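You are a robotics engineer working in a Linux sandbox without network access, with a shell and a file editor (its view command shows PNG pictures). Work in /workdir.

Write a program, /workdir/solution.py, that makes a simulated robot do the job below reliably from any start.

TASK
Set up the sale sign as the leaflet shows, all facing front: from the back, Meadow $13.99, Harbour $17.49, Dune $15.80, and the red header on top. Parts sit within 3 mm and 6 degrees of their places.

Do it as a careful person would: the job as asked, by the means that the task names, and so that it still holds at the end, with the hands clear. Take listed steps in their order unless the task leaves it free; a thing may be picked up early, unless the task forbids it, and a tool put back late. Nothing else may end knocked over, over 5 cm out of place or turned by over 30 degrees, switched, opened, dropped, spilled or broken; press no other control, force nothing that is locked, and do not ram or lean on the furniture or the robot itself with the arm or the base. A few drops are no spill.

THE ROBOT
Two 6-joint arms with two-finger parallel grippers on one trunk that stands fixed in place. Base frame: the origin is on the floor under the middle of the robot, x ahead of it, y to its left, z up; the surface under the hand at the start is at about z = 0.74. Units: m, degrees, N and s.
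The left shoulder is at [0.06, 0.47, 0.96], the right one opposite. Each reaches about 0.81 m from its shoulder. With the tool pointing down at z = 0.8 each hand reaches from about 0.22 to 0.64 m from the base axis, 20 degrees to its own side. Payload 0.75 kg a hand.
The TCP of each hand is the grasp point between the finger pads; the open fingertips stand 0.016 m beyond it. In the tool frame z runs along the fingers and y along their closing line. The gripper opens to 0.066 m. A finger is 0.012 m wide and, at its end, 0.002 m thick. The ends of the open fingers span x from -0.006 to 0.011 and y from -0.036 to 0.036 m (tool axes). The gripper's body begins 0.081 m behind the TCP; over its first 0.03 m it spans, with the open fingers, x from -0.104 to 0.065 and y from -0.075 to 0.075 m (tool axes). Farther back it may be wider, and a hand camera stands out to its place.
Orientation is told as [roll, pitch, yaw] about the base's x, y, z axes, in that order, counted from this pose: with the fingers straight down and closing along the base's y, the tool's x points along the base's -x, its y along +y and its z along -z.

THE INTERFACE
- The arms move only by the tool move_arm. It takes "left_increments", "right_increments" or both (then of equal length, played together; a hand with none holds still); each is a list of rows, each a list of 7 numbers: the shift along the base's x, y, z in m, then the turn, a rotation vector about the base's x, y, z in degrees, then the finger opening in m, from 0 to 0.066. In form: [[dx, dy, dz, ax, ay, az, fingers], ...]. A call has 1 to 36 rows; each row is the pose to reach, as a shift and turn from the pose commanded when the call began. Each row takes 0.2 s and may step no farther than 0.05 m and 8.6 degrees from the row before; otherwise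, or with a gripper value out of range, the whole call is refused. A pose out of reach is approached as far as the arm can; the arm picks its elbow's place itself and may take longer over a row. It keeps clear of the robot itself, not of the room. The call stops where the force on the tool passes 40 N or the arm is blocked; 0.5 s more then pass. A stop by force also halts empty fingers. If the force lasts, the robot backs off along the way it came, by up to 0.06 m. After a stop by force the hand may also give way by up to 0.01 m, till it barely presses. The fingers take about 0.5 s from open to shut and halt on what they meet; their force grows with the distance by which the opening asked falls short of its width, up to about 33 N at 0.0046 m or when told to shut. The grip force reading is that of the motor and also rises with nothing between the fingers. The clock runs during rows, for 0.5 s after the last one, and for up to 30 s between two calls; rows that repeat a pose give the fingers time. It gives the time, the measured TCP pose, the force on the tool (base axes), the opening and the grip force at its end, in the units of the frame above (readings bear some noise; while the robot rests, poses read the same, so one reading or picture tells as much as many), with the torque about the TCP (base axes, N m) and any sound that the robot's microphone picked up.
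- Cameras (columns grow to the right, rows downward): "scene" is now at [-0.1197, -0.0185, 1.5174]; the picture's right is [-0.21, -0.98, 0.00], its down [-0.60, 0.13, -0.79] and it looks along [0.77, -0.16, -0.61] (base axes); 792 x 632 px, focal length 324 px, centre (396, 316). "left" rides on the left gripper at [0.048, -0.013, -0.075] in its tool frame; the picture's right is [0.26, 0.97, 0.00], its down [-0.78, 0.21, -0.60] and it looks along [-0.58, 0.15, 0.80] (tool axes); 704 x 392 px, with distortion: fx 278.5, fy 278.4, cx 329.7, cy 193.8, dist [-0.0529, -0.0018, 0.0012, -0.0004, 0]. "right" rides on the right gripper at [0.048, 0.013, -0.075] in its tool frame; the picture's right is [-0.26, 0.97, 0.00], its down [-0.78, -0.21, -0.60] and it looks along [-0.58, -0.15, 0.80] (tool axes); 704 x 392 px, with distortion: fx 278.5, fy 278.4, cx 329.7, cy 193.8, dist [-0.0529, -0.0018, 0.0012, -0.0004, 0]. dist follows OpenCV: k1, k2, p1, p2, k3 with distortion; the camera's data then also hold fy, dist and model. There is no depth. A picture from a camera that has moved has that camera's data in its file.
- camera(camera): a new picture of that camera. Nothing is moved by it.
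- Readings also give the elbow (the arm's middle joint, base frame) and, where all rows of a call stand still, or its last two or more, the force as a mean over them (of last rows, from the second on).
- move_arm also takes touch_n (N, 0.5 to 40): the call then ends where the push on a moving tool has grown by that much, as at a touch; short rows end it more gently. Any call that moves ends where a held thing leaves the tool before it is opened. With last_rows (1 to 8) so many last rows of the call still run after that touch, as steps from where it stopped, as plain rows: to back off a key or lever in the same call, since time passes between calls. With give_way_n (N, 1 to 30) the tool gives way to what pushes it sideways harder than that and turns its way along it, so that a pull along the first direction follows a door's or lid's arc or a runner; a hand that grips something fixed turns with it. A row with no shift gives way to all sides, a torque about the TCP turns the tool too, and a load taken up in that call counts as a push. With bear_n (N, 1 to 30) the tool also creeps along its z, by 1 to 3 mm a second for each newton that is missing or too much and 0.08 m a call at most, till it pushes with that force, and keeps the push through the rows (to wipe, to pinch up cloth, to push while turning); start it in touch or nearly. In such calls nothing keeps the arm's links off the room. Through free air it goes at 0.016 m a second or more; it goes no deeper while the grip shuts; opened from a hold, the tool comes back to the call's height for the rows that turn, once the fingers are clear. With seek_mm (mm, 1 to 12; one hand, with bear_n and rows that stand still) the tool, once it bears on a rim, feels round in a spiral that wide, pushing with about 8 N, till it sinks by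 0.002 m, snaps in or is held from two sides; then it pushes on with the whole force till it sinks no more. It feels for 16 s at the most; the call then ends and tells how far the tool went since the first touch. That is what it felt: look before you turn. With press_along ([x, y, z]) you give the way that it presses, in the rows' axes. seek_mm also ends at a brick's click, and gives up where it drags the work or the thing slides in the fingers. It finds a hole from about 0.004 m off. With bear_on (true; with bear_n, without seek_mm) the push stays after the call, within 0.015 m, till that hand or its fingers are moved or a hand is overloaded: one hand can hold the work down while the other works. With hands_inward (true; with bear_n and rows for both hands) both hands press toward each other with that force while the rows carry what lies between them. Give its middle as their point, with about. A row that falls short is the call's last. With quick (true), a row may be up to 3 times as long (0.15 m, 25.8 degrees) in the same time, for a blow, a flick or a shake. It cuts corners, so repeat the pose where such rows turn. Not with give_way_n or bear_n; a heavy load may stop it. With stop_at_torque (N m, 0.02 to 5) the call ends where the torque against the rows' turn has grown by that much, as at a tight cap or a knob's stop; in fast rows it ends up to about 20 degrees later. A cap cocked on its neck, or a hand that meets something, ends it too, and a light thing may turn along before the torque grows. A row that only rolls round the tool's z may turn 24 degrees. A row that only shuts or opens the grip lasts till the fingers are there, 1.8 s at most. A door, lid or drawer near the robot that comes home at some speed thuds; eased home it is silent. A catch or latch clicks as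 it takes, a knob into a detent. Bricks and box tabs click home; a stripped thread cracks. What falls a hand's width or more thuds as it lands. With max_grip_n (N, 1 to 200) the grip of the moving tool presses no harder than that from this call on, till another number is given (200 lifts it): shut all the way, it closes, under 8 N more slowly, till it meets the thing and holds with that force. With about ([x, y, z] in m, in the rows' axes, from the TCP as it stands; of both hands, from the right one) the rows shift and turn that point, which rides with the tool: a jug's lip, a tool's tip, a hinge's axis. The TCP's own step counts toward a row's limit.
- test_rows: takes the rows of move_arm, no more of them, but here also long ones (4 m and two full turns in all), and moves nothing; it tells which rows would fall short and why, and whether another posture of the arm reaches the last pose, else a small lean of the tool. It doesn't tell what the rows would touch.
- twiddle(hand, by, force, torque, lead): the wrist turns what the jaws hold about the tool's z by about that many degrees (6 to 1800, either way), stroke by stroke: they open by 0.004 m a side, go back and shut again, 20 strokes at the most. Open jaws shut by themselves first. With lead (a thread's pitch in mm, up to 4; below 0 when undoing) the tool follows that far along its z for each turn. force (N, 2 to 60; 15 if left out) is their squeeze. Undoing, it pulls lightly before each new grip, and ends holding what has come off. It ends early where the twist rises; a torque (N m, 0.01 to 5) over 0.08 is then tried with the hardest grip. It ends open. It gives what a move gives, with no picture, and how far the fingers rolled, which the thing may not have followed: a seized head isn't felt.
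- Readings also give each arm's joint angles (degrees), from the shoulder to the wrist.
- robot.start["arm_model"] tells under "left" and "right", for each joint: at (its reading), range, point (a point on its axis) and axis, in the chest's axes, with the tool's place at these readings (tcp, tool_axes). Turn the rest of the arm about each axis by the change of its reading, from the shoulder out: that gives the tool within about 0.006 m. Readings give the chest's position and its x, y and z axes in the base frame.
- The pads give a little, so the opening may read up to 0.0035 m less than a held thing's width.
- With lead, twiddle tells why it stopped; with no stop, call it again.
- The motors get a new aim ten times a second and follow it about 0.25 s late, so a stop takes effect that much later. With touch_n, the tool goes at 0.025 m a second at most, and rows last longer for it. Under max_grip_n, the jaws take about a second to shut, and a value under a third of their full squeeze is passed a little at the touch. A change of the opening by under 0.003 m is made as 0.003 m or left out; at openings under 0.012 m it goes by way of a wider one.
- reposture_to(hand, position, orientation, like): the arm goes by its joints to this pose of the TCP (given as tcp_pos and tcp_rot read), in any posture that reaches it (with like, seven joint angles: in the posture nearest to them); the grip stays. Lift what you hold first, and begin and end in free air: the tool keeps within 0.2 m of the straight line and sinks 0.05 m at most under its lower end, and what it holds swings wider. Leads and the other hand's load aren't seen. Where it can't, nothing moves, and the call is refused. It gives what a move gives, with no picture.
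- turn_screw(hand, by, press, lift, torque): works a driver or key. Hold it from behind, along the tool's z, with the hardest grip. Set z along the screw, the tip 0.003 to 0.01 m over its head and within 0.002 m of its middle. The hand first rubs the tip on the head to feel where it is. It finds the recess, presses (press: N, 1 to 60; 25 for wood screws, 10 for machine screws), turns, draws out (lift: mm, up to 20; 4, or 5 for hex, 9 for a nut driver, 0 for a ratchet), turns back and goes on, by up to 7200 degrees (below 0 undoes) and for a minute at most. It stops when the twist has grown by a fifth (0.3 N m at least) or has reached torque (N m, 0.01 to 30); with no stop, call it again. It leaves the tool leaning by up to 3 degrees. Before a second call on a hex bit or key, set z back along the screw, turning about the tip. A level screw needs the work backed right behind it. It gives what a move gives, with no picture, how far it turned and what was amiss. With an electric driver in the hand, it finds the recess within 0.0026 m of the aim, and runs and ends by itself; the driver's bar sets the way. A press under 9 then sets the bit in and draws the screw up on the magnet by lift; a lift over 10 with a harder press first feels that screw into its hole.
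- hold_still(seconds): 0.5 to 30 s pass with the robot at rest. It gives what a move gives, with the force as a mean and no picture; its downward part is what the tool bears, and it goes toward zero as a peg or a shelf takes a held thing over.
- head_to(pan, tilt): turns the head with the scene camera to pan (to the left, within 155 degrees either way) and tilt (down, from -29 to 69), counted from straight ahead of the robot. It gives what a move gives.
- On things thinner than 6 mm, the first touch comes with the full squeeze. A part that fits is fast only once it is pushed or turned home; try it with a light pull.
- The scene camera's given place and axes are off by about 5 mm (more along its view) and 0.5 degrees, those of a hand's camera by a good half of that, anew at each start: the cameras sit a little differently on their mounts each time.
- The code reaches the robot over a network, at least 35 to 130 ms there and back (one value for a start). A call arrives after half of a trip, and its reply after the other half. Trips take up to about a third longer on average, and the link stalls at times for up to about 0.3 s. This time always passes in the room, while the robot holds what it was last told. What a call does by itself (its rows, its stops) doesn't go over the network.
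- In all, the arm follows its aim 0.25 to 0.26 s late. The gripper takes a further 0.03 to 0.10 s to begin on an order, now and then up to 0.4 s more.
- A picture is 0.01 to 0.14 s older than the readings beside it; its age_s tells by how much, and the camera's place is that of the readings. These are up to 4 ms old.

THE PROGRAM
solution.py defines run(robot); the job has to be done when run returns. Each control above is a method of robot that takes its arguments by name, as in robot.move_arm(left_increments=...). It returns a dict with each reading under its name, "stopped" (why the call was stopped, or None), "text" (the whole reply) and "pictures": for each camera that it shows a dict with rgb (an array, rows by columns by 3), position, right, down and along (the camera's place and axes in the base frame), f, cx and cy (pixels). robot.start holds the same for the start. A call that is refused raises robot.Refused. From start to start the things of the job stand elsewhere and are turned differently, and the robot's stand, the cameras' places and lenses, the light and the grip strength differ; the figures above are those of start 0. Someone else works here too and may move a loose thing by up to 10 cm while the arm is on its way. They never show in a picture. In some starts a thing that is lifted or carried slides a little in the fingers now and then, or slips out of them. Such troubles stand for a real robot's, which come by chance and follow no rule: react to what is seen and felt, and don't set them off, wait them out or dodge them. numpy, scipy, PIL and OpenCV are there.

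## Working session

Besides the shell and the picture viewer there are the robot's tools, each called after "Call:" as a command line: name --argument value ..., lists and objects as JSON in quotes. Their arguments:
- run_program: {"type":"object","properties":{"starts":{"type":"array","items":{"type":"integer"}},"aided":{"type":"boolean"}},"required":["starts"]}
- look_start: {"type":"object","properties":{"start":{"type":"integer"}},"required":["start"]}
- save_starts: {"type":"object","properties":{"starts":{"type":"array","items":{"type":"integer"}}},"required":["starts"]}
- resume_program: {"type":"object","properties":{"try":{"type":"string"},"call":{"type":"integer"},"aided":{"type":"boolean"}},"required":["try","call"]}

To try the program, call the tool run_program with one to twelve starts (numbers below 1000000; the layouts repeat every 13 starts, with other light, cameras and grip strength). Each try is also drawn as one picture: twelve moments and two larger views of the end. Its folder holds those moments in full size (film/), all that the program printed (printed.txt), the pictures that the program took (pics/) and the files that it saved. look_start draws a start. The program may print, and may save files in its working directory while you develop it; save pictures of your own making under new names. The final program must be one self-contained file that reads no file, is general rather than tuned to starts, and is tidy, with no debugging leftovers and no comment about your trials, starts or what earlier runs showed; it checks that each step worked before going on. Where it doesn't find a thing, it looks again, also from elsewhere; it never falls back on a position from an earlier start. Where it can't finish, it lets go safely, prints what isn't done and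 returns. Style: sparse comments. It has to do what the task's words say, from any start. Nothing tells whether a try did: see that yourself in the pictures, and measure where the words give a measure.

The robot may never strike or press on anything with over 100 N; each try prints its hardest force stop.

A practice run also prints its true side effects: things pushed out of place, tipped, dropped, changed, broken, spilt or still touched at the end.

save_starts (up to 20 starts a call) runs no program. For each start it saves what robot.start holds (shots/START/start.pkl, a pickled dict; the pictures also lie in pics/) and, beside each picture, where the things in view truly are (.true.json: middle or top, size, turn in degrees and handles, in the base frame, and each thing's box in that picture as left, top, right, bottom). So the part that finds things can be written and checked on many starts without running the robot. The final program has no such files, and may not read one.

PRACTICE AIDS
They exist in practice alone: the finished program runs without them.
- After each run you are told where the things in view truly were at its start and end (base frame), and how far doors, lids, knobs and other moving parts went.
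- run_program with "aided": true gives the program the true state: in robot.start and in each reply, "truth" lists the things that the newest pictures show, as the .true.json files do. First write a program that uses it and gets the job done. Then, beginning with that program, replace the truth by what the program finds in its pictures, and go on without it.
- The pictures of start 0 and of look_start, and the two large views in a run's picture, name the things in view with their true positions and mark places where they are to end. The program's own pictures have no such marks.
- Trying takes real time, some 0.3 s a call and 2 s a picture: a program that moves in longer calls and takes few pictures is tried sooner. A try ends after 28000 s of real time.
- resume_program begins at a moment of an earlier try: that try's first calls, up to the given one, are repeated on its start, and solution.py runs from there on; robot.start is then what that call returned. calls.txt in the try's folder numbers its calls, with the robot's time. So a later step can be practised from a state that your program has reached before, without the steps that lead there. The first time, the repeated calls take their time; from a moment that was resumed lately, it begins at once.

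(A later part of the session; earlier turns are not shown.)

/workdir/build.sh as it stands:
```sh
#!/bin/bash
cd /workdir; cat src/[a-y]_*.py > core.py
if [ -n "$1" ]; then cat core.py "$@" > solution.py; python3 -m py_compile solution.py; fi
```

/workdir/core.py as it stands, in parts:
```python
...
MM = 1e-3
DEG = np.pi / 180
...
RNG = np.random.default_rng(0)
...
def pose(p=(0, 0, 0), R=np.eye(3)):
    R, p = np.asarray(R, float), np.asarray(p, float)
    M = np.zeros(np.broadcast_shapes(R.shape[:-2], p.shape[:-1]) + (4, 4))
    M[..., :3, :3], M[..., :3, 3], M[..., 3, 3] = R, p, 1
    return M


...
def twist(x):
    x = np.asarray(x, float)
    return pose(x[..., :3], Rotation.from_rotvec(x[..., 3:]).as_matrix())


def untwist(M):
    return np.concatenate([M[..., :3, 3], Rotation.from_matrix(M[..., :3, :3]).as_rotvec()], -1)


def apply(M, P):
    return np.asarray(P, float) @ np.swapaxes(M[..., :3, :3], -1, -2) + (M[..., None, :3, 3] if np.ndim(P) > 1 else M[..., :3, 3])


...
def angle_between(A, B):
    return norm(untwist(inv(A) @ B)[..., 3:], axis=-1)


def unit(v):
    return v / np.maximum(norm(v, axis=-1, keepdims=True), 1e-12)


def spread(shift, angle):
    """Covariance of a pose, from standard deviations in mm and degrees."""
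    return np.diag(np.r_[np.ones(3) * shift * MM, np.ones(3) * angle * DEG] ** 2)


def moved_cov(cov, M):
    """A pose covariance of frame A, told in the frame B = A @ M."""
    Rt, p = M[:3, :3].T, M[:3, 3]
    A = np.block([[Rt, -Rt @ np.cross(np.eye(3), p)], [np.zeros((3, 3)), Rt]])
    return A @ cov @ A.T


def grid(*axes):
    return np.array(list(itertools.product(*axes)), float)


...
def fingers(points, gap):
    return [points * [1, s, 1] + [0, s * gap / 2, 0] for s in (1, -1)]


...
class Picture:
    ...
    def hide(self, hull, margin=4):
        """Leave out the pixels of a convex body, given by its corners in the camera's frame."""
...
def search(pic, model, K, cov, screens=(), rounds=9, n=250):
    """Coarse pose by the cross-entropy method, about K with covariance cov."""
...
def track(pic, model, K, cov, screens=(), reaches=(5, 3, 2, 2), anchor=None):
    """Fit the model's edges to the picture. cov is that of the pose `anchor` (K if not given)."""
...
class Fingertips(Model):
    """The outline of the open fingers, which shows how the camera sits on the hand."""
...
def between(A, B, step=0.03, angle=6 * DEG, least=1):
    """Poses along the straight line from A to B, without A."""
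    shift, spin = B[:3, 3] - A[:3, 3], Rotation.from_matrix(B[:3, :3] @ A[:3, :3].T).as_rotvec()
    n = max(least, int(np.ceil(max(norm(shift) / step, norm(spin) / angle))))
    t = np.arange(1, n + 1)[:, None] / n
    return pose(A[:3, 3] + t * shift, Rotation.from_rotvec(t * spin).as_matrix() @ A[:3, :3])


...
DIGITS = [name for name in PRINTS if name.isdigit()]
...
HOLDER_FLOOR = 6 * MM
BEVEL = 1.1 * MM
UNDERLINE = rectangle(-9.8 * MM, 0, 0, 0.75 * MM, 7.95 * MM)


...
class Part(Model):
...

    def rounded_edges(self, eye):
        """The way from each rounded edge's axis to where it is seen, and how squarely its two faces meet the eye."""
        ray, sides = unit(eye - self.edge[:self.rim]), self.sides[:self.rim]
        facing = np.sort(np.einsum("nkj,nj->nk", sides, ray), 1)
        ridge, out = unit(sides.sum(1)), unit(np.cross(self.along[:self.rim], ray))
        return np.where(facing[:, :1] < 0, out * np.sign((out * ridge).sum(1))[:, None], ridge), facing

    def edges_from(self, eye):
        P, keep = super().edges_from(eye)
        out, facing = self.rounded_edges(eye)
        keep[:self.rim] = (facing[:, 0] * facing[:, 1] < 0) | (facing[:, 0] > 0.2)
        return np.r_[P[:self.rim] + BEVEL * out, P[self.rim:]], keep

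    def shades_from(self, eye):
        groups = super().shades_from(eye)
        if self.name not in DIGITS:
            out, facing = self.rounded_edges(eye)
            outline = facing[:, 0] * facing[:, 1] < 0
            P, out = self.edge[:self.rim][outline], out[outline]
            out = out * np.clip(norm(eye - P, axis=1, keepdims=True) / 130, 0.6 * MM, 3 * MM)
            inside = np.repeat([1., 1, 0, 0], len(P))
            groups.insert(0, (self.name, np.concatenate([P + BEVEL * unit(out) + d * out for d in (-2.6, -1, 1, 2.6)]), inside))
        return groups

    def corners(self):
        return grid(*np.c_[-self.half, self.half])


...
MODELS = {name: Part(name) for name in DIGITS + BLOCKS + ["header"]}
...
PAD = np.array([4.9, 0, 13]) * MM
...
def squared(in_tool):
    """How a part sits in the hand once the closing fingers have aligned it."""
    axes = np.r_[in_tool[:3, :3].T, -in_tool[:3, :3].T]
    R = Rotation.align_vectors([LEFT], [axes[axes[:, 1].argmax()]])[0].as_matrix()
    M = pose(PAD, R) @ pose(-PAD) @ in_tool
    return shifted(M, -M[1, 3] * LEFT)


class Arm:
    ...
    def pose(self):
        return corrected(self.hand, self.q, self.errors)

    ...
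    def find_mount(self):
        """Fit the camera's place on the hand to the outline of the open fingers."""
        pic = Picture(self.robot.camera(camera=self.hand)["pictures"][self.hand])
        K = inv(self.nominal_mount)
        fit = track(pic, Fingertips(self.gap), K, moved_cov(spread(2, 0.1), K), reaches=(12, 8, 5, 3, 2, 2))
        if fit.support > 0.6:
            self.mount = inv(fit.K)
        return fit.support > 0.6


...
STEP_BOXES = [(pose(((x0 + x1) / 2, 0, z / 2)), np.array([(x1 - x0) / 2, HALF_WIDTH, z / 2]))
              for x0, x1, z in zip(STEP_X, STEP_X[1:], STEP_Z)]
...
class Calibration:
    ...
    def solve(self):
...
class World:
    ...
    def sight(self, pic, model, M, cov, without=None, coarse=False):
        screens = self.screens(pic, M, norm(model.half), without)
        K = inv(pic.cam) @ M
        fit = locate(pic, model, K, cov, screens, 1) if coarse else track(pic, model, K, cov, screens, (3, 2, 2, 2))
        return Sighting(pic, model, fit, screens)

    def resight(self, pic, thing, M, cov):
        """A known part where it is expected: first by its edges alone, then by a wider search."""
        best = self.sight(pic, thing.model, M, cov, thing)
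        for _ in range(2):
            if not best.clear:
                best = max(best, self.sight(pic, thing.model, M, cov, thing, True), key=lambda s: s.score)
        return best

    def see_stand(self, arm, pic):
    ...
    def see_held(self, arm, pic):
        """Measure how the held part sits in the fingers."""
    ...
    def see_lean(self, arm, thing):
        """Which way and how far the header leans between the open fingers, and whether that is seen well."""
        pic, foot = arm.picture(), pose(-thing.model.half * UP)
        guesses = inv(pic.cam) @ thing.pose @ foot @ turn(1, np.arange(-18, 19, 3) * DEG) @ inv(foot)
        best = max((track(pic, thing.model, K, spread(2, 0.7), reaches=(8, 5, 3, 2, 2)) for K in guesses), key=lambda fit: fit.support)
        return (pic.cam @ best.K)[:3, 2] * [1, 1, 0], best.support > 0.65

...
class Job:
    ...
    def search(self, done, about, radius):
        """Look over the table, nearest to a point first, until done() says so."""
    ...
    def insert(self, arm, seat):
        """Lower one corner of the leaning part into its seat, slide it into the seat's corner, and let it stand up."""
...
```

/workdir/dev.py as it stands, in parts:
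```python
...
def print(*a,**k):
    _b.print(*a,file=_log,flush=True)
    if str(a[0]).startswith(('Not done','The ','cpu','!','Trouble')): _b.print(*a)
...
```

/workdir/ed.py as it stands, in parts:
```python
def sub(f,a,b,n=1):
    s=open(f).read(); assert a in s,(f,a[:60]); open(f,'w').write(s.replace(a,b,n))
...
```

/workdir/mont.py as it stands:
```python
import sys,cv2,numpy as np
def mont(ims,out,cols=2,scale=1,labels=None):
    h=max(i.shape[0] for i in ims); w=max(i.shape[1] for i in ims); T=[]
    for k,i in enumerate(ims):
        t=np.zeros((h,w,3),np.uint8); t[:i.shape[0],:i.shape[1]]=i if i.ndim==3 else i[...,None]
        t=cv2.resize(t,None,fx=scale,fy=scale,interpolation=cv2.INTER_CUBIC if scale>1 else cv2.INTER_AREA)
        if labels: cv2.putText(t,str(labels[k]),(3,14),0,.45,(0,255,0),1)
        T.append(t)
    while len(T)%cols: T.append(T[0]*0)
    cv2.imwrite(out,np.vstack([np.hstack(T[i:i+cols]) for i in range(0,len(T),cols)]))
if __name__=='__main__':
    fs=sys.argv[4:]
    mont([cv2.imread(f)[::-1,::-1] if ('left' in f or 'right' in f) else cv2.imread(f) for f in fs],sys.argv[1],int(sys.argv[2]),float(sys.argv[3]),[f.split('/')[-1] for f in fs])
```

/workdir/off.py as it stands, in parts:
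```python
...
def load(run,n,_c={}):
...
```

View /workdir/v/a.png

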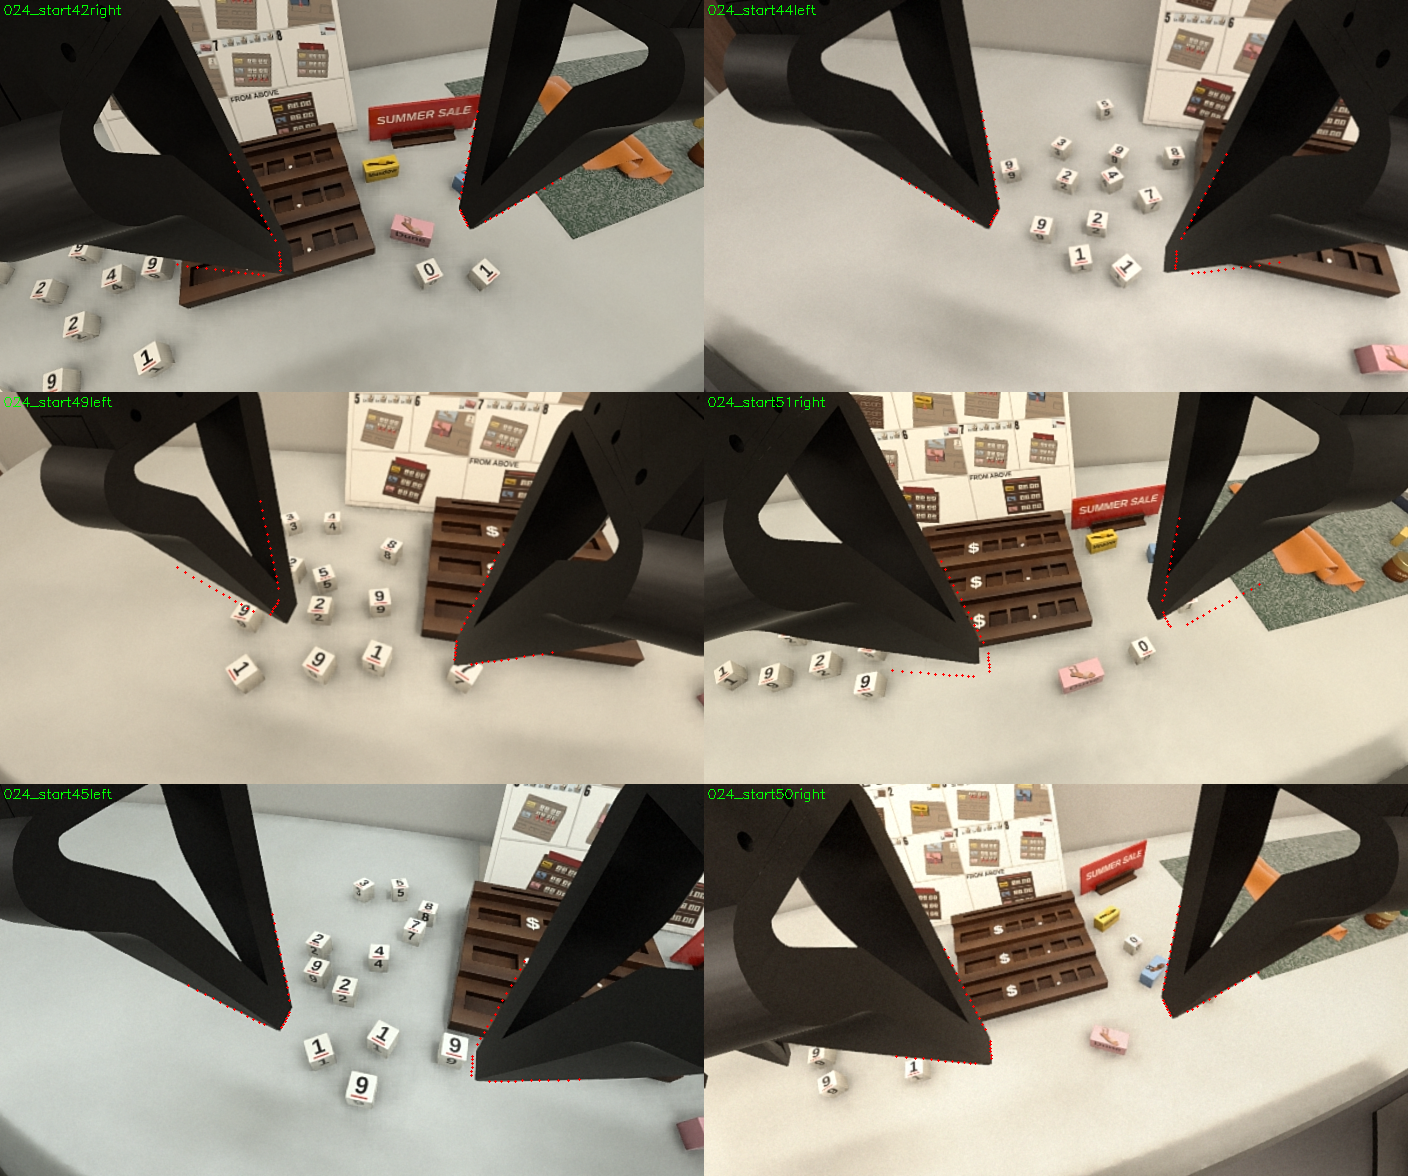

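```bash
cd /workdir; cat > t_m3.py <<'E'
from off import *
def fitm(pic,K,gap=.066):
    model=Fingertips(gap); cov=moved_cov(spread(3,0.1),K)
    fits=[track(pic,model,K@pose(d*MM),cov,reaches=(8,5,3,2,2),anchor=K) for d in grid(*[(-4,0,4)]*3)]
    return max(fits,key=lambda f:f.support)
for run in sorted(glob.glob('runs/024_*')+glob.glob('runs/019_*')):
    D=pickle.load(open(run+'/dev.pkl','rb')); out=run[5:]
    fs=sorted(glob.glob(run+'/pics/*.png'),key=lambda f:int(f.split('/')[-1].split('_')[0]))
    for hand in('left','right'):
        ms=[];ss=[]
        for f in [x for x in fs if hand in x][:3]:
            f=f[:-4]; d=json.load(open(f+'.json')); d['rgb']=cv2.imread(f+'.png')[...,::-1]; pic=Picture(d)
            R=[p['mount'] for p in D['pics'] if p['hand']==hand][0][:3,:3]
            K=inv(pose((.048,-.013*(1 if hand=='left' else -1),-.075),R)); t=time.time()
            fit=fitm(pic,K); ms.append(inv(fit.K)[:3,3]*1e3); ss.append(fit.support); t=time.time()-t
        old=[p['mount'] for p in D['pics'] if p['hand']==hand][0][:3,3]*1e3
        out+=' | %s %s sup %s dev %.1f old %.1f'%(hand[0],ms[1].round(1),np.array(ss),np.abs(np.array(ms)-ms[1]).max(),np.abs(old-ms[1]).max())
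    print(out)
print(t)
E
python3 t_m3.py
```

```text
019_start0 | l [ 48.3 -11.2 -76.1] sup [0.97 1.   1.  ] dev 0.0 old 0.2 | r [ 46.8  14.6 -71.3] sup [0.92 0.98 0.98] dev 0.0 old 0.2
019_start10 | l [ 49.3 -12.3 -75.4] sup [0.89 1.   1.  ] dev 0.1 old 0.2 | r [ 47.4  11.6 -77.1] sup [0.89 1.   1.  ] dev 0.1 old 0.1
019_start12 | l [ 50.7 -14.7 -77.2] sup [0.9 1.  1. ] dev 0.0 old 0.2 | r [ 51.2  13.5 -73.3] sup [0.89 1.   1.  ] dev 0.0 old 0.2
019_start15 | l [ 48.1 -11.5 -75. ] sup [0.89 1.   1.  ] dev 0.2 old 0.2 | r [ 51.9  11.3 -77.3] sup [0.9  0.98 0.97] dev 0.1 old 0.2
019_start21 | l [ 47.4 -12.4 -74.6] sup [0.94 1.   1.  ] dev 0.0 old 0.2 | r [ 49.6  12.4 -75.9] sup [0.79 1.   1.  ] dev 0.1 old 0.1
019_start24 | l [ 52.8 -11.3 -73.2] sup [0.82 1.   1.  ] dev 0.1 old 0.0 | r [ 46.3   9.8 -71.7] sup [0.87 0.98 0.98] dev 0.1 old 0.0
019_start27 | l [ 50.6 -13.9 -76.3] sup [0.82 1.   1.  ] dev 0.1 old 0.1 | r [ 46.1  14.6 -73.4] sup [0.85 0.95 0.95] dev 0.1 old 0.0
019_start30 | l [ 51.1 -11.9 -75.6] sup [0.89 1.   1.  ] dev 0.1 old 0.1 | r [ 52.2  11.2 -74.9] sup [0.89 1.   1.  ] dev 0.0 old 0.1
019_start33 | l [ 48.3 -12.  -73.3] sup [1. 1. 1.] dev 0.0 old 0.1 | r [ 49.5  12.8 -73.7] sup [0.85 0.98 0.98] dev 0.2 old 0.0
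019_start9 | l [ 48.5 -13.3 -75.6] sup [0.9 1.  1. ] dev 0.1 old 0.0 | r [ 44.8  15.4 -74.9] sup [0.92 0.97 0.97] dev 0.1 old 0.0
024_start40 | l [ 49.   -9.7 -72.6] sup [0.9 1.  1. ] dev 0.0 old 0.0 | r [ 49.6  11.4 -74.8] sup [0.87 1.   1.  ] dev 0.1 old 0.0
024_start41 | l [ 44.8 -11.9 -70.6] sup [0.84 1.   0.98] dev 0.1 old 0.0 | r [ 50.7  12.7 -78.7] sup [0.94 0.98 0.98] dev 0.1 old 0.0
024_start42 | l [ 48.  -13.3 -75.4] sup [0.87 1.   1.  ] dev 0.1 old 0.0 | r [ 51.3  15.6 -75.8] sup [0.9 1.  1. ] dev 0.0 old 5.7
024_start43 | l [ 49.2 -11.3 -73.2] sup [0.98 1.   1.  ] dev 0.0 old 0.1 | r [ 47.4  11.6 -77.7] sup [0.85 1.   1.  ] dev 0.1 old 0.1
024_start44 | l [ 52.9 -13.9 -76.9] sup [0.95 1.   1.  ] dev 0.0 old 6.0 | r [ 49.4  12.9 -76.7] sup [0.82 1.   0.98] dev 0.1 old 0.0
024_start45 | l [ 43.2  -9.7 -71.5] sup [0.94 0.98 1.  ] dev 0.0 old 1.3 | r [ 52.4  14.  -77.4] sup [0.81 1.   1.  ] dev 0.1 old 0.2
024_start46 | l [ 47.2 -13.9 -73.8] sup [0.94 1.   1.  ] dev 0.0 old 0.0 | r [ 49.1  11.1 -74.3] sup [0.95 0.98 0.98] dev 0.1 old 0.0
024_start47 | l [ 48.3 -11.4 -73.6] sup [0.94 1.   1.  ] dev 0.0 old 0.2 | r [ 44.7  10.9 -70. ] sup [0.87 0.98 0.98] dev 0.0 old 0.2
024_start48 | l [ 48.8 -11.4 -75.1] sup [0.82 1.   1.  ] dev 0.1 old 0.1 | r [ 49.1  15.2 -73.9] sup [0.87 1.   1.  ] dev 0.1 old 0.0
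024_start49 | l [ 54.3 -14.5 -81.7] sup [0.92 1.   1.  ] dev 0.0 old 11.4 | r [ 49.4  12.6 -70.3] sup [0.81 0.98 1.  ] dev 0.1 old 0.0
024_start50 | l [ 48.9 -13.3 -71.3] sup [0.94 1.   1.  ] dev 0.0 old 0.1 | r [ 49.2  13.5 -75. ] sup [0.95 0.98 0.98] dev 0.1 old 0.1
024_start51 | l [ 51.2 -12.3 -76.8] sup [0.84 1.   1.  ] dev 0.0 old 0.1 | r [ 53.6   9.7 -75.5] sup [0.9 1.  1. ] dev 0.0 old 6.0
0.15294647216796875
```

```bash
cd /workdir; cp -r src src_v4; cat ed.py; python3 - <<'E'
from ed import *
sub(F,'''        K = inv(self.nominal_mount)
        fit = track(pic, Fingertips(self.gap), K, moved_cov(spread(2, 0.1), K), reaches=(12, 8, 5, 3, 2, 2))
        if fit.support > 0.6:
            self.mount = inv(fit.K)
        return fit.support > 0.6''','''        K, model = inv(self.nominal_mount), Fingertips(self.gap)
        fits = [track(pic, model, K @ pose(shift), moved_cov(spread(3, 0.1), K), reaches=(8, 5, 3, 2, 2), anchor=K)
                for shift in grid(*[range(-6, 7, 4)] * 3) * MM]
        best = max(fits, key=lambda fit: fit.support)
        if best.support > 0.75:
            self.mount = inv(best.K)
        return best.support > 0.75''')
E
./build.sh; python3 t_h3.py
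```

```text
def sub(f,a,b,n=1):
    s=open(f).read(); assert a in s,(f,a[:60]); open(f,'w').write(s.replace(a,b,n))
def between(f,a,b,new):
    s=open(f).read(); i=s.index(a); j=s.index(b,i) if b else len(s); open(f,'w').write(s[:i]+new+s[j:])
A,B,C,D,E,F,W,P,J=['src/'+n+'.py' for n in 'a_base b_vision c_kin d_prints e_parts f_arm g_world h_plan i_job'.split()]
024_start50 145  | 0.72 0.89 n148 [0.72] [ 0.1 -0.3 -0.2 -0.2  0.3  0.2] | 0.82 0.83 n149 [0.82] [ 2.6 17.  -9.3  3.  -0.9  0.5]
024_start50 146  | 0.87 0.54 n141 [0.87] [ 1.4  2.7 -2.3  0.2 -1.1 -0.1] | 0.84 0.71 n148 [0.84] [ 1.6 14.1 -7.7  3.  -0.2  0.6]
024_start40 159  | 0.71 0.89 n149 [0.71] [ 1.6 -0.5 -0.1  0.   0.1 -0.1] | 0.81 0.78 n149 [0.81] [  4.5  19.6 -10.7   3.1  -1.1   0.4]
024_start40 160  | 0.94 0.67 n144 [0.94] [ 3.7  3.6  0.1 -0.8 -3.4 -0.2] | 0.95 0.80 n149 [0.95] [  5.3  24.  -10.7   2.4  -3.5   0.3]
019_start30 136  | 0.89 0.72 n148 [0.89] [ 1.2  3.1 -3.4  0.4 -0.7  0. ] | 0.88 0.83 n149 [0.88] [ 1.9 12.8 -9.4  2.2 -0.4  0.3]
019_start30 137  | 0.88 0.77 n148 [0.88] [ 1.5  4.  -3.9  0.4 -0.8  0. ] | 0.87 0.87 n149 [0.87] [ 2.2 13.3 -9.7  2.2 -0.5  0.4]
019_start33 141  | 0.88 0.97 n162 [0.88] [-1.1 -5.1  6.  -1.   0.3 -0.6] | 0.88 0.96 n162 [0.88] [-1.4 -5.7  6.4 -1.   0.2 -0.7]
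```

View /workdir/v/a.png

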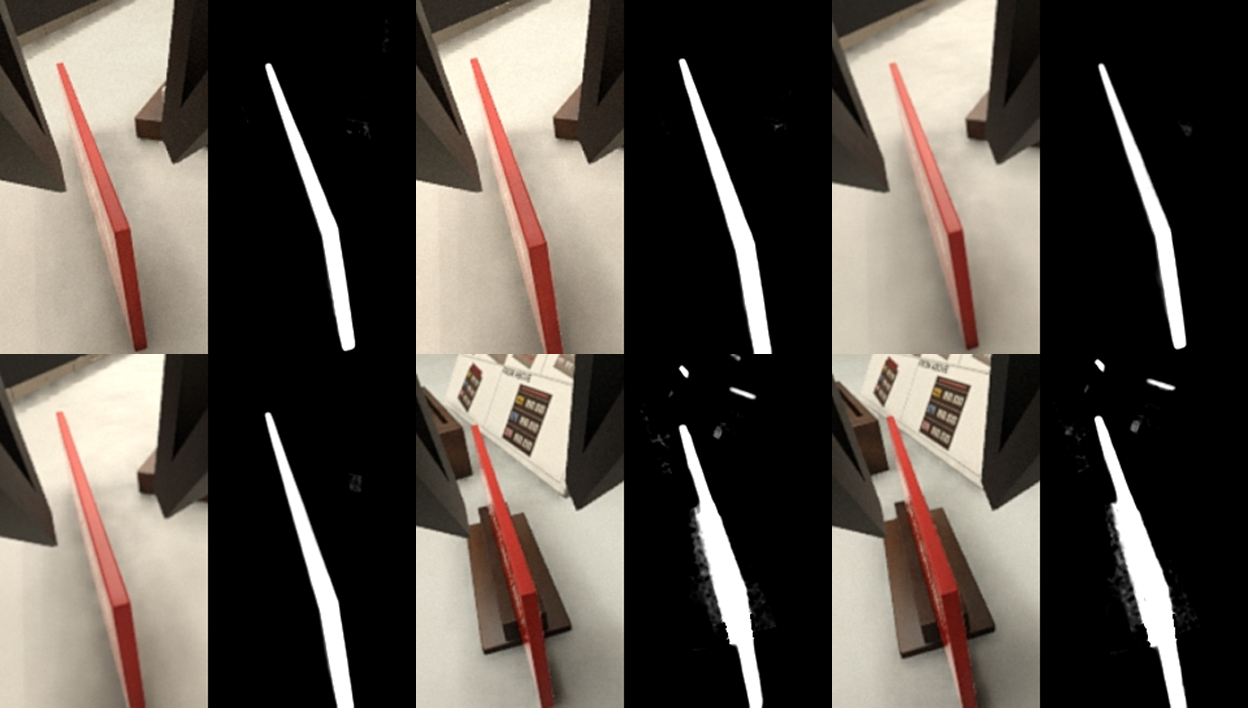

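```bash
cd /workdir; cp core.py core_old.py; python3 - <<'E'
from ed import *
between(E,'    def rounded_edges(self, eye):','    def corners(self):','''    def rounded_edges(self, eye):
        """The way from each rounded edge's axis to where it is seen, and how squarely its two faces meet the eye."""
        ray, sides = unit(eye - self.edge[:self.rim]), self.sides[:self.rim]
        low, high = np.sort(np.einsum("nkj,nj->nk", sides, ray), 1).T
        ridge, out = unit(sides.sum(1)), unit(np.cross(self.along[:self.rim], ray))
        return np.where(low[:, None] < GRAZING, out * np.sign((out * ridge).sum(1))[:, None], ridge), low, high

    def edges_from(self, eye):
        P, keep = super().edges_from(eye)
        out, low, high = self.rounded_edges(eye)
        keep[:self.rim] = (low * high < 0) | ((high if self.name == "header" else low) > GRAZING)
        return np.r_[P[:self.rim] + BEVEL * out, P[self.rim:]], keep

    def shades_from(self, eye):
        """The prints, and the colour on both sides of the outline. A grazing face shows none, so it is left out."""
        groups = super().shades_from(eye)
        if self.name not in DIGITS:
            out, low, high = self.rounded_edges(eye)
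            P = self.edge[:self.rim] + BEVEL * out
            out = out * np.clip(norm(eye - P, axis=1, keepdims=True) / 130, 0.6 * MM, 3 * MM)
            within = np.concatenate([(P - d * out)[(low < GRAZING) & (high > GRAZING)] for d in (1, 2.6)])
            around = np.concatenate([(P + d * out)[low * high < 0] for d in (1, 2.6)])
            groups.insert(0, (self.name, np.r_[within, around], np.r_[np.ones(len(within)), np.zeros(len(around))]))
        return groups

''')
sub(E,'BEVEL = 1.1 * MM\n','BEVEL = 1.1 * MM\nGRAZING = 0.2\n')
E
./build.sh; python3 t_h3.py; python3 sm.py 024 | cut -c1-220 | head -30
```

```text
024_start50 145  | 0.99 0.92 n222 [0.99] [ 0.  -0.1  0.4  0.2  0.2  0.3] | 0.97 0.69 n222 [0.97] [ 2.  12.2 -6.5  2.4 -1.4  0.3]
024_start50 146  | 0.99 0.90 n206 [0.99] [0.2 0.6 0.2 0.4 0.2 0.2] | 0.99 0.84 n216 [0.99] [ 0.5  4.3 -1.9  1.2  0.1  0.3]
024_start40 159  | 0.98 0.91 n222 [0.98] [ 1.7  0.6 -1.1  0.6  0.1  0.1] | 0.96 0.60 n222 [0.96] [ 4.  16.2 -7.9  1.9 -1.4  0.2]
024_start40 160  | 0.99 0.90 n205 [0.99] [ 1.9  1.1 -1.3  0.4 -0.1  0. ] | 0.94 0.65 n222 [0.94] [  5.3  24.1 -10.5   2.4  -3.5   0.4]
019_start30 136  | 0.94 0.77 n221 [0.94] [ 0.9  1.9 -2.9  0.2 -0.3  0.1] | 0.90 0.82 n222 [0.9] [ 1.5  9.3 -7.2  1.5 -0.6  0.2]
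019_start30 137  | 0.92 0.81 n216 [0.92] [ 1.1  1.3 -2.5  0.1 -0.6 -0. ] | 0.89 0.73 n222 [0.89] [ 1.7  9.2 -7.   1.5 -0.8  0.2]
019_start33 141  | 0.88 0.97 n162 [0.88] [-1.1 -5.1  6.  -1.   0.3 -0.6] | 0.88 0.96 n162 [0.88] [-1.4 -5.7  6.4 -1.   0.2 -0.7]
024_start40 ........................... |meab@92 T..I...d. |1b@113 T..s..T..I...d. |3b@154 T..s..T..Is..T..I...d. |9b@210 T..s..T..I...d. |9b@249 T..I...d. |harm@268 T..I...d. |1m@290 T..I...d. |7m@311 T..I...d. |4m@330 
     L164 slip [-1.5, -69.2, 10.0, 34.0]->[-2.3, -70.0, 1.4, 33.4]
     L165 slip [-2.3, -70.0, 1.4, 33.4]->[-0.1, -64.0, -0.6, 31.6]
024_start41 ................. |meab@66 T..s!!................................ |9b@164 T..I.....d. |9b@187 T..I...d. |3b@206 T..I...d. |1b@224 T..I...d. |harm@243 T..s..T..I...d. |9m@282 T..I...d. |4m@302 T..I...d. |7m@32
     Trouble: stopped in row 9 (right hand): the held thing left the tool; the commanded pose is now the measured o
     Trouble: the meadow has left the fingers.
     L53 slip [-6.6, -0.0, 6.0, 41.0]->[-6.1, 0.0, 7.0, 45.9]
     L83 slip [0.2, 0.2, -0.1, 6.7]->[0.2, -0.0, 2.6, 8.9]
     L131 slip [-1.4, 0.1, -2.1, 11.3]->[-1.4, 0.0, 0.6, 13.1]
024_start42 ................. |meab@64 T..I...d. |1b@84 T..I...d. |3b@103 T..s..T..I...d. |9b@139 T..s..T..I...d. |9b@175 T..s..T..I...d. |harm@213 T..s..T..I...d. |1m@248 T..I...d. |7m@267 T..s..T..I...d. |4m@308 T..s..
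     L71 slip [3.5, -1.6, 3.4, -18.9]->[3.5, -2.0, 0.7, -18.8]
024_start43 ............. |meab@48 T..I...d. |1b@68 T..I...d. |3b@88 T..s..T..I...d. |9b@125 T..s..T..I...d. |9b@162 T..I...d. |harm@181 T..I...d. |1m@204 T..I...d. |7m@225 T..s..T..I...d. |4m@262 T..s..T..I...d. |9m@299
     L79 slip [0.1, -0.1, 1.6, 6.2]->[0.2, 0.3, 5.1, 7.2]
024_start44 ............ |meab@46 T.!...T..s..T..I...d. |1b@93 T..I...d. |3b@111 T..s..T..I...d. |9b@151 T..s..T..I...d. |9b@191 T..s..T..I...d. |harm@230 T..I...d. |1m@249 T..I...d. |7m@269 T..s..T..I...d.V.T..I...d. |4
     Trouble: the meadow is not where it was, or can't be reached.
     Trouble: the 8 is not where it was, or can't be reached.
024_start45 .......... |meab@38 T..I...d. |1b@59 T..I...d. |3b@77 T..s..T..I...d. |9b@114 T.!T.!T..s..T..I...d. |9b@160 T..I...d. |harm@179 T..I...d. |1m@198 T..I...d. |7m@217 T..s..T..I...d. |4m@254 T..s..T..I...d. |9m@
     Trouble: the 9 is not gripped well.
     Trouble: the 9 is not where it was, or can't be reached.
     L58 slip [-1.5, 0.1, 0.3, 17.6]->[-1.5, 0.1, 3.4, 20.5]
     L106 slip [-0.0, 5.9, 1.7, 47.4]->[0.8, 9.3, 0.8, 48.2]
024_start46 ............. |meab@48 T..I...d. |1b@69 T..I...d. |3b@89 T..s..T..I...d. |9b@127 T..s..T..I...d. |9b@162 T..s..T..I...d. |harm@198 T..I...d. |1m@220 T..I...d. |7m@239 T..s..T..I...d. |4m@275 T..s..T..I...d. |
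     L136 slip [0.1, 0.3, 0.4, 0.2]->[0.2, 1.3, 3.9, 0.2]
024_start47 ............. |meab@48 T..I...d. |1b@71 T..I...d. |3b@91 T..s..T..I...d. |9b@128 T..s..T..I...d. |9b@165 T..s..T..I...d. |harm@202 T..I...d. |1m@222 T..I...d. |7m@241 T..s..T..I...d. |4m@277 T..s..T..I...d. |
024_start48 ............... |meab@58 T..I...d. |1b@76 T..I...d. |3b@95 T..s..T..I...d. |9b@132 T..I...d. |9b@150 T..s..T..I...d. |harm@186 T..I...d. |1m@207 T..s..T..I...d. |7m@244 T..s..T..I...d. |4m@280 T..s..T..I...d.
024_start49 ......... |meab@36 T..I...d. |1b@55 T..I.....d. |3b@80 T..s..T..I...d. |9b@116 T..s..T..I...d. |9b@154 T..s..T..I...d. |harm@193 T..I...d. |1m@216 T..I...d. |7m@237 T..I...d. |4m@256 T..s..T..I...d. |9m@293 T
     L17 slip [0.3, -0.0, 3.3, -33.2]->[-0.5, -0.0, 3.6, -28.8]
     L129 slip [0.2, -0.6, 0.5, -0.4]->[0.2, -0.3, 3.4, 1.0]
024_start50 ............... |meab@56 T..I...d. |1b@76 T..I...d. |3b@96 T..s..T..I...d. |9b@133 T..s..T.!T.!T..s..T..I...d. |9b@201 T..I...d. |harm@223 T..I...d. |1m@245 T..I...d. |7m@265 T..s..T..I...d. |4m@303 T..s..T..
     Trouble: the 9 is not gripped well.
```

```bash
cd /workdir; python3 - <<'E'
from ed import *
between(W,'    def resight(self','    def see_stand(self','''    def resight(self, pic, thing, M, cov):
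        """A known part where it is expected: first by its edges alone, then by a wider search."""
        def merit(sighting):
            x = untwist(inv(M) @ sighting.pose)
            return sighting.score - 0.001 * x @ np.linalg.solve(cov, x)

        best = self.sight(pic, thing.model, M, cov, thing)
        for _ in range(2):
            if not best.clear:
                best = max(best, self.sight(pic, thing.model, M, cov, thing, True), key=merit)
        return best

''')
between(W,'    def see_held(self','    def see_lean(self','''    def see_held(self, arm, pic):
        """Measure how the held part sits in the fingers. It can slide and pivot there, but stays square between them."""
        thing, best = arm.held, None
        for slip in (1, 3, 3):
            cov = moved_cov(spread(np.array([3 * slip, 0.4, 3 * slip]), np.array([1, 4 * slip, 1])), pose(-PAD) @ thing.in_tool)
            sighting = self.resight(pic, thing, arm.pose @ squared(thing.in_tool), cov)
            in_tool = arm.mount @ sighting.fit.K
            error = squared(in_tool) @ inv(in_tool)
            if sighting.good and norm(apply(error, PAD) - PAD) < 2 * MM and angle_between(error, np.eye(4)) < 6 * DEG:
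                best = sighting if best is None or sighting.score > best.score else best
                if best.clear:
                    break
        if best:
            thing.place(arm, arm.mount @ best.fit.K)
        pic.hide(apply(inv(arm.mount) @ thing.in_tool, thing.model.corners()), 3)
        return best

''')
E
./build.sh; cat > t_hh.py <<'E'
from off import *
import sys
class A: pass
class T:
    def place(s,arm,in_tool): s.in_tool=in_tool
def world(r,skip):
    w=World([]); w.stand=r['stand']; w.fixtures=STEP_BOXES
    for n,M in r['things']:
        t=T(); t.name,t.model,t.pose,t.seat=n,MODELS[n],M,None; w.things.append(t)
    return w
bad={('024_start42','right'),('024_start44','left'),('024_start45','left'),('024_start49','left'),('024_start51','right')}
R=[]
for run in sorted(glob.glob('runs/024_*')+glob.glob('runs/019_*')):
    run=run[5:]; P=pickle.load(open(f'runs/{run}/dev.pkl','rb'))['pics']
    for n,r in enumerate(P):
        if not r['held'] or (run,r['hand']) in bad: continue
        name,it=r['held']
        if (name=='header')!=(sys.argv[1]=='h') or (name!='header' and n%4): continue
        prev=P[n-1]['held'][1] if P[n-1]['held'] and P[n-1]['held'][0]==name else it@twist(RNG.normal(size=6)*np.r_[[.002]*3,[.02]*3])
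        pic=load(run,n); w=world(r,None); a=A(); a.mount=r['mount']; a.pose=pic.cam@inv(a.mount)
        a.held=min((t for t in w.things if t.name==name),key=lambda t:norm(t.pose[:3,3]-(a.pose@it)[:3,3])); a.held.in_tool=prev
        s=w.see_held(a,pic); new=a.held.in_tool; d=untwist(inv(it)@new)*U; e=squared(new)@inv(new); lat=norm(apply(e,PAD)-PAD)*1e3; ang=angle_between(e,np.eye(4))/DEG
        if s: R.append((s.likeness,s.fit.support,lat,ang))
        if not s or norm(d[:3])>2 or norm(d[3:])>2.5 or not s.clear: print(run,n,name,s and '%.2f %.2f'%(s.likeness,s.fit.support),d.round(1),'lat %.1f ang %.1f'%(lat,ang))
print(len(R),np.percentile(R,[1,10,50,90,99],0))
E
(python3 t_hh.py h > v/h.txt & python3 t_hh.py c > v/c.txt; wait); cat v/h.txt; cat v/c.txt
```

```text
019_start0 140 header 0.97 0.72 [-0.6  1.4  3.4  2.3 -0.7  0.6] lat 0.3 ang 1.3
019_start0 146 header 0.98 0.77 [-0.8  1.4  2.4  1.6 -0.4  0.7] lat 0.2 ang 1.1
019_start0 149 header 0.91 0.77 [-0.7  1.2  1.7  1.  -0.3  0.6] lat 0.2 ang 1.0
019_start10 134 header 0.94 0.93 [ 0.2  1.7 -4.4 -2.1  0.3  0.1] lat 0.4 ang 0.6
019_start10 137 header 0.93 0.74 [ 0.3  0.8  8.   4.6 -1.3 -0.1] lat 0.1 ang 1.5
019_start12 151 header 0.98 0.97 [-0.   1.1 -2.5 -1.1  0.1  0.2] lat 0.6 ang 0.3
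019_start12 154 header 0.96 0.81 [-0.5  3.2  6.   3.9 -1.3  0.7] lat 0.7 ang 1.7
019_start15 120 header 0.94 0.87 [ 0.5  2.2 -4.3 -1.4  0.6  0.1] lat 0.4 ang 0.8
019_start15 121 header 0.97 0.97 [-0.5  2.9  0.1  0.7 -0.   0.7] lat 0.2 ang 0.6
019_start15 125 header 1.00 0.98 [-2.3 11.  -9.8 11.5  3.1  0.4] lat 0.5 ang 1.0
019_start15 126 header 0.94 0.85 [ -3.7  14.2 -18.   15.7   4.    0.1] lat 0.5 ang 1.7
019_start15 127 header 1.00 0.90 [ 0.3 12.3 -9.7 10.4  2.   1.8] lat 0.6 ang 1.9
019_start15 128 header 1.00 0.88 [-1.7  5.8  0.3  3.3  1.  -0.1] lat 1.0 ang 0.9
019_start15 129 header 1.00 0.90 [-2.4  7.1 -4.3  7.5  2.  -0.3] lat 0.9 ang 0.4
019_start15 130 header 1.00 0.86 [-2.2  6.9 -8.9  9.7  2.5 -0.2] lat 1.4 ang 0.6
019_start15 131 header 1.00 0.86 [-1.4  5.7 -5.   6.2  2.   0.1] lat 1.3 ang 0.3
019_start15 132 header 1.00 0.81 [-1.3  7.1 -9.   8.8  2.6  0.5] lat 1.5 ang 0.7
019_start15 133 header 0.99 0.87 [-1.   8.2 -8.7  9.3  2.6  0.8] lat 1.3 ang 0.5
019_start15 134 header 0.99 0.91 [0.3 6.1 3.1 3.  1.1 1.4] lat 1.1 ang 0.8
019_start15 135 header 1.00 0.86 [-0.5  7.1 -7.5  7.6  2.5  1.2] lat 1.5 ang 0.8
019_start15 136 header 0.98 0.96 [-1.1  7.2 -6.4  7.6  2.5  0.7] lat 1.4 ang 0.7
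019_start15 137 header 1.00 0.81 [-0.   7.6 -6.3  6.2  2.4  1.5] lat 1.4 ang 1.2
019_start15 138 header 1.00 0.98 [-1.6  7.1 -0.7  5.2  1.8  0.5] lat 0.7 ang 0.3
019_start15 142 header 0.94 0.95 [-0.5 -2.3 -2.  -2.3 -0.4 -0.6] lat 0.4 ang 0.8
019_start15 144 header 0.97 0.75 [ 0.2 -0.9 -2.1  0.8  0.3  0. ] lat 0.3 ang 0.5
019_start15 145 header 0.99 0.69 [-0.5 -3.9 -6.4  3.1  0.7 -0.8] lat 1.1 ang 1.1
019_start21 144 header 0.90 0.89 [ 0.1  1.4 -3.9 -2.   0.2  0.2] lat 0.5 ang 1.1
019_start21 145 header 0.98 0.74 [ 0.2  1.  -2.7 -1.3  0.3  0. ] lat 0.3 ang 0.8
019_start21 146 header 0.98 0.76 [ 0.4  1.1 -3.  -1.5  0.3 -0. ] lat 0.3 ang 0.8
019_start21 147 header 0.97 0.79 [-0.8  5.7  0.8  1.9 -0.2  1.2] lat 1.1 ang 1.7
019_start24 206 header 0.99 0.97 [ 0.7  2.4  0.   2.2 -1.2 -0.4] lat 0.5 ang 0.2
019_start24 207 header 0.99 0.96 [ 0.6  3.2 -4.3  4.  -2.1 -0.6] lat 0.7 ang 0.5
019_start27 150 header 1.00 0.97 [-0.4  3.3 -4.   2.2 -0.6  0.8] lat 0.7 ang 0.8
019_start27 153 header 0.97 0.78 [ 0.3  4.4  5.2  3.4 -0.8  0.5] lat 0.8 ang 1.9
019_start30 141 header 0.99 0.81 [-0.7  3.1  0.9  0.9 -0.3  0.8] lat 0.5 ang 1.4
019_start33 142 header 0.86 0.92 [-0.4  4.4 -2.6 -0.1  0.1  0.8] lat 0.5 ang 1.1
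019_start33 143 header 0.89 0.88 [ 0.2  2.6 -3.4  0.3  0.1  0.2] lat 0.3 ang 0.5
019_start33 144 header 0.96 0.79 [ 0.6  1.9 -3.8 -1.3  0.5 -0.1] lat 0.1 ang 0.4
019_start33 145 header 0.89 0.78 [ 0.9  5.2  5.5  4.5 -1.3  0.1] lat 0.3 ang 1.6
019_start9 149 header 0.98 0.76 [-0.7  1.9  5.3  3.7 -1.1  0.7] lat 0.5 ang 1.5
019_start9 152 header 0.98 0.72 [-1.1  0.9  2.1  1.4 -0.4  0.8] lat 0.3 ang 0.9
019_start9 154 header 1.00 0.73 [  0.5   4.9 -11.1   1.7  -0.5   0.6] lat 1.6 ang 1.2
019_start9 155 header 0.97 0.76 [ 0.   0.6  3.5  2.4 -0.8  0.1] lat 0.4 ang 1.6
019_start9 161 header 0.98 0.73 [-0.4  0.5  2.3  1.5 -0.5  0.3] lat 0.3 ang 1.0
019_start9 166 header 0.99 0.97 [-0.6  2.3 -1.1  0.6 -0.1  0.7] lat 0.6 ang 0.6
019_start9 169 header 0.98 0.76 [-0.1  2.4  1.9  1.2 -0.4  0.4] lat 0.3 ang 1.4
024_start40 155 header 0.97 0.97 [-0.1 -1.2 -2.8  0.9 -0.2  0.2] lat 0.4 ang 0.3
024_start40 156 header 1.00 0.96 [ 0.2 -1.5 -3.   1.1 -0.3  0.4] lat 0.5 ang 0.1
024_start40 161 header 0.89 0.97 [-0.7 -1.4  3.4  2.1 -0.7  0.2] lat 0.6 ang 0.3
024_start40 162 header 0.96 0.94 [-1.7 -4.  12.1  1.5 -0.4  0.3] lat 0.2 ang 0.4
024_start40 163 header 0.98 0.80 [-1.9 -4.6 13.1  2.3 -0.5  0.3] lat 0.0 ang 0.4
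024_start40 164 header 0.98 0.84 [-3.9 -4.6  1.3 -0.9  0.3  1.5] lat 0.1 ang 0.6
024_start41 147 header 0.85 0.82 [-0.1  1.2 -2.6 -1.1  0.3  0.4] lat 0.3 ang 0.6
024_start41 148 header 0.88 0.93 [ 0.1  1.6 -3.3 -1.3  0.3  0.2] lat 0.3 ang 0.3
024_start41 154 header 0.98 0.72 [ 0.7 -2.1 -5.3  2.6  0.6  0.1] lat 0.8 ang 1.2
024_start41 155 header 0.93 0.76 [ 0.2 -1.6  1.9 -1.6 -0.1 -0.1] lat 0.5 ang 0.7
024_start43 138 header 0.95 0.78 [-0.5  3.6 -0.5  2.1  0.1  0.9] lat 0.1 ang 1.2
024_start43 139 header 0.97 0.76 [ 0.7  1.9 -5.9 -2.4  0.6 -0.1] lat 0.0 ang 0.1
024_start43 140 header 0.92 0.68 [ 0.7  1.7 -5.6 -2.3  0.5 -0.2] lat 0.1 ang 0.0
024_start43 141 header 0.98 0.86 [ 0.1  2.7 -4.  -1.4  0.3  0.3] lat 0.1 ang 0.7
024_start43 142 header 0.97 0.73 [ 0.6  2.2 -6.4 -2.4  0.6 -0. ] lat 0.2 ang 0.3
024_start43 143 header 0.99 0.81 [-0.3  3.6 -3.8 -1.2  0.2  0.7] lat 0.1 ang 0.9
024_start43 144 header 0.98 0.76 [-0.3  3.6 -2.1 -0.   0.2  0.7] lat 0.1 ang 0.7
024_start44 157 header 0.94 0.93 [-0.3  1.9 -2.2  0.9 -0.4  0.5] lat 0.6 ang 1.6
024_start44 159 header 0.93 0.75 [-0.5  4.1 -4.7  1.8 -0.6  0.9] lat 1.1 ang 0.7
024_start44 162 header 0.98 0.74 [ 1.1  2.3 -6.7 -3.6  0.9 -0.3] lat 1.1 ang 0.9
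024_start44 163 header 0.96 0.73 [-1.4  2.3  1.4  1.2 -0.3  1.1] lat 0.6 ang 1.9
024_start45 136 header 0.92 0.94 [-0.2  1.9 -2.7  0.5 -0.1  0.5] lat 0.4 ang 1.1
024_start45 138 header 0.99 0.71 [-1.4  2.8 -7.8 -4.   1.2  1.3] lat 1.1 ang 2.2
024_start45 139 header 0.93 0.76 [ 0.4  2.   3.2  2.1 -1.  -0. ] lat 0.4 ang 1.5
024_start46 141 header 0.77 0.77 [-2.5  2.6  7.   1.  -0.2  1.7] lat 0.4 ang 0.7
024_start46 143 header 0.93 0.81 [ 0.   1.2 -3.1 -1.6  0.3  0.2] lat 0.1 ang 0.7
024_start46 144 header 0.91 0.73 [ 0.1  2.  -1.8  0.1  0.6  0.3] lat 0.4 ang 0.7
024_start47 141 header 0.93 0.90 [ 0.3  1.4 -3.4 -1.5  0.3  0.1] lat 0.2 ang 1.5
024_start47 143 header 0.97 0.80 [ 0.3  1.  -2.3 -0.9  0.3 -0. ] lat 0.1 ang 0.4
024_start48 145 header 1.00 0.80 [ 0.8  2.5 -4.6 -1.1  0.5 -0. ] lat 1.1 ang 1.3
024_start48 146 header 0.94 0.84 [-0.6  5.   5.9  4.1 -1.4  1.2] lat 1.2 ang 2.7
024_start49 135 header 0.91 0.92 [ 0.5  2.3 -5.9 -2.9  0.5  0.1] lat 0.4 ang 0.7
024_start50 141 header 0.97 1.00 [ 3.4  1.  -4.8  1.1 -0.8  1.7] lat 0.6 ang 1.7
024_start50 142 header 0.99 0.97 [ 1.7 -0.2 -1.3 -0.5  0.4  1.1] lat 0.5 ang 1.2
024_start50 147 header 0.99 1.00 [ -7.5 -12.   -4.2  -8.4   2.5   2.5] lat 0.6 ang 0.5
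024_start50 148 header 0.97 0.76 [-3.1 -6.7 18.7  2.9 -0.7  0.6] lat 0.6 ang 0.6
024_start50 149 header 0.88 0.73 [-3.2 -6.2 14.5  5.9 -1.9  0.7] lat 0.3 ang 1.6
024_start50 150 header 0.95 0.85 [-1.5 -7.6 21.3  5.  -1.6 -0.6] lat 0.4 ang 0.8
024_start50 151 header 0.93 0.82 [-3.2 -8.4 20.8  2.5 -0.7  0.4] lat 0.3 ang 0.4
024_start50 152 header 0.92 0.68 [-3.  -5.6  9.   6.6 -2.1  0.8] lat 0.4 ang 1.7
024_start50 153 header 0.89 0.84 [-2.8 -6.7 15.8  4.7 -1.5  0.5] lat 0.6 ang 0.8
024_start50 154 header 0.75 0.72 [-2.8 -3.8  8.2  8.4 -2.8  1. ] lat 0.6 ang 2.1
024_start50 155 header 0.93 0.72 [-5.1 -2.3  4.7  5.  -1.7  2.6] lat 0.8 ang 2.6
142 [[0.8  0.69 0.03 0.07]
 [0.91 0.73 0.09 0.24]
 [0.97 0.81 0.36 0.62]
 [1.   0.97 1.07 1.61]
 [1.   0.99 1.52 2.43]]
019_start0 80 4 0.93 0.68 [-0.1 -0.1  0.1 -0.1  0.3  0.1] lat 0.3 ang 0.2
019_start12 64 harbour 0.90 0.93 [-0.5  0.   0.4  0.6  2.3  0.9] lat 0.1 ang 1.1
019_start12 116 1 0.92 0.75 [ 0.   0.7 -0.9 -2.   0.2 -0.5] lat 0.3 ang 0.8
019_start30 120 8 None [-2.5  4.8 -1.3  1.  -0.2 -1.1] lat 2.4 ang 1.2
024_start40 128 5 None [ 3.3  2.4  0.3  0.6 -0.4 -2.3] lat 3.4 ang 2.4
024_start43 68 7 0.93 0.75 [ 0.1  0.2 -0.1  0.4 -0.3  0.3] lat 0.2 ang 1.8
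024_start43 96 dune 0.52 0.85 [-0.   0.  -0.   0.   0.1  0. ] lat 0.0 ang 0.4
024_start43 104 1 0.93 0.74 [ 0.  0.  0.  0. -0. -0.] lat 0.3 ang 0.9
024_start43 120 8 None [-1.5  3.3  4.2  0.2 -1.9 -0.5] lat 1.3 ang 2.0
024_start45 96 dune 0.54 0.98 [-0.2 -0.5  0.3 -0.2 -0.2 -0.2] lat 0.1 ang 0.3
024_start46 56 harbour 0.80 0.84 [-0.3 -3.1  0.6 -0.5  0.2  0.7] lat 0.1 ang 0.8Traceback (most recent call last):
  File "/workdir/t_hh.py", line 21, in <module>
    a.held=min((t for t in w.things if t.name==name),key=lambda t:norm(t.pose[:3,3]-(a.pose@it)[:3,3])); a.held.in_tool=prev
           ~~~^^^^^^^^^^^^^^^^^^^^^^^^^^^^^^^^^^^^^^^^^^^^^^^^^^^^^^^^^^^^^^^^^^^^^^^^^^^^^^^^^^^^^^^^^
ValueError: min() iterable argument is empty
```

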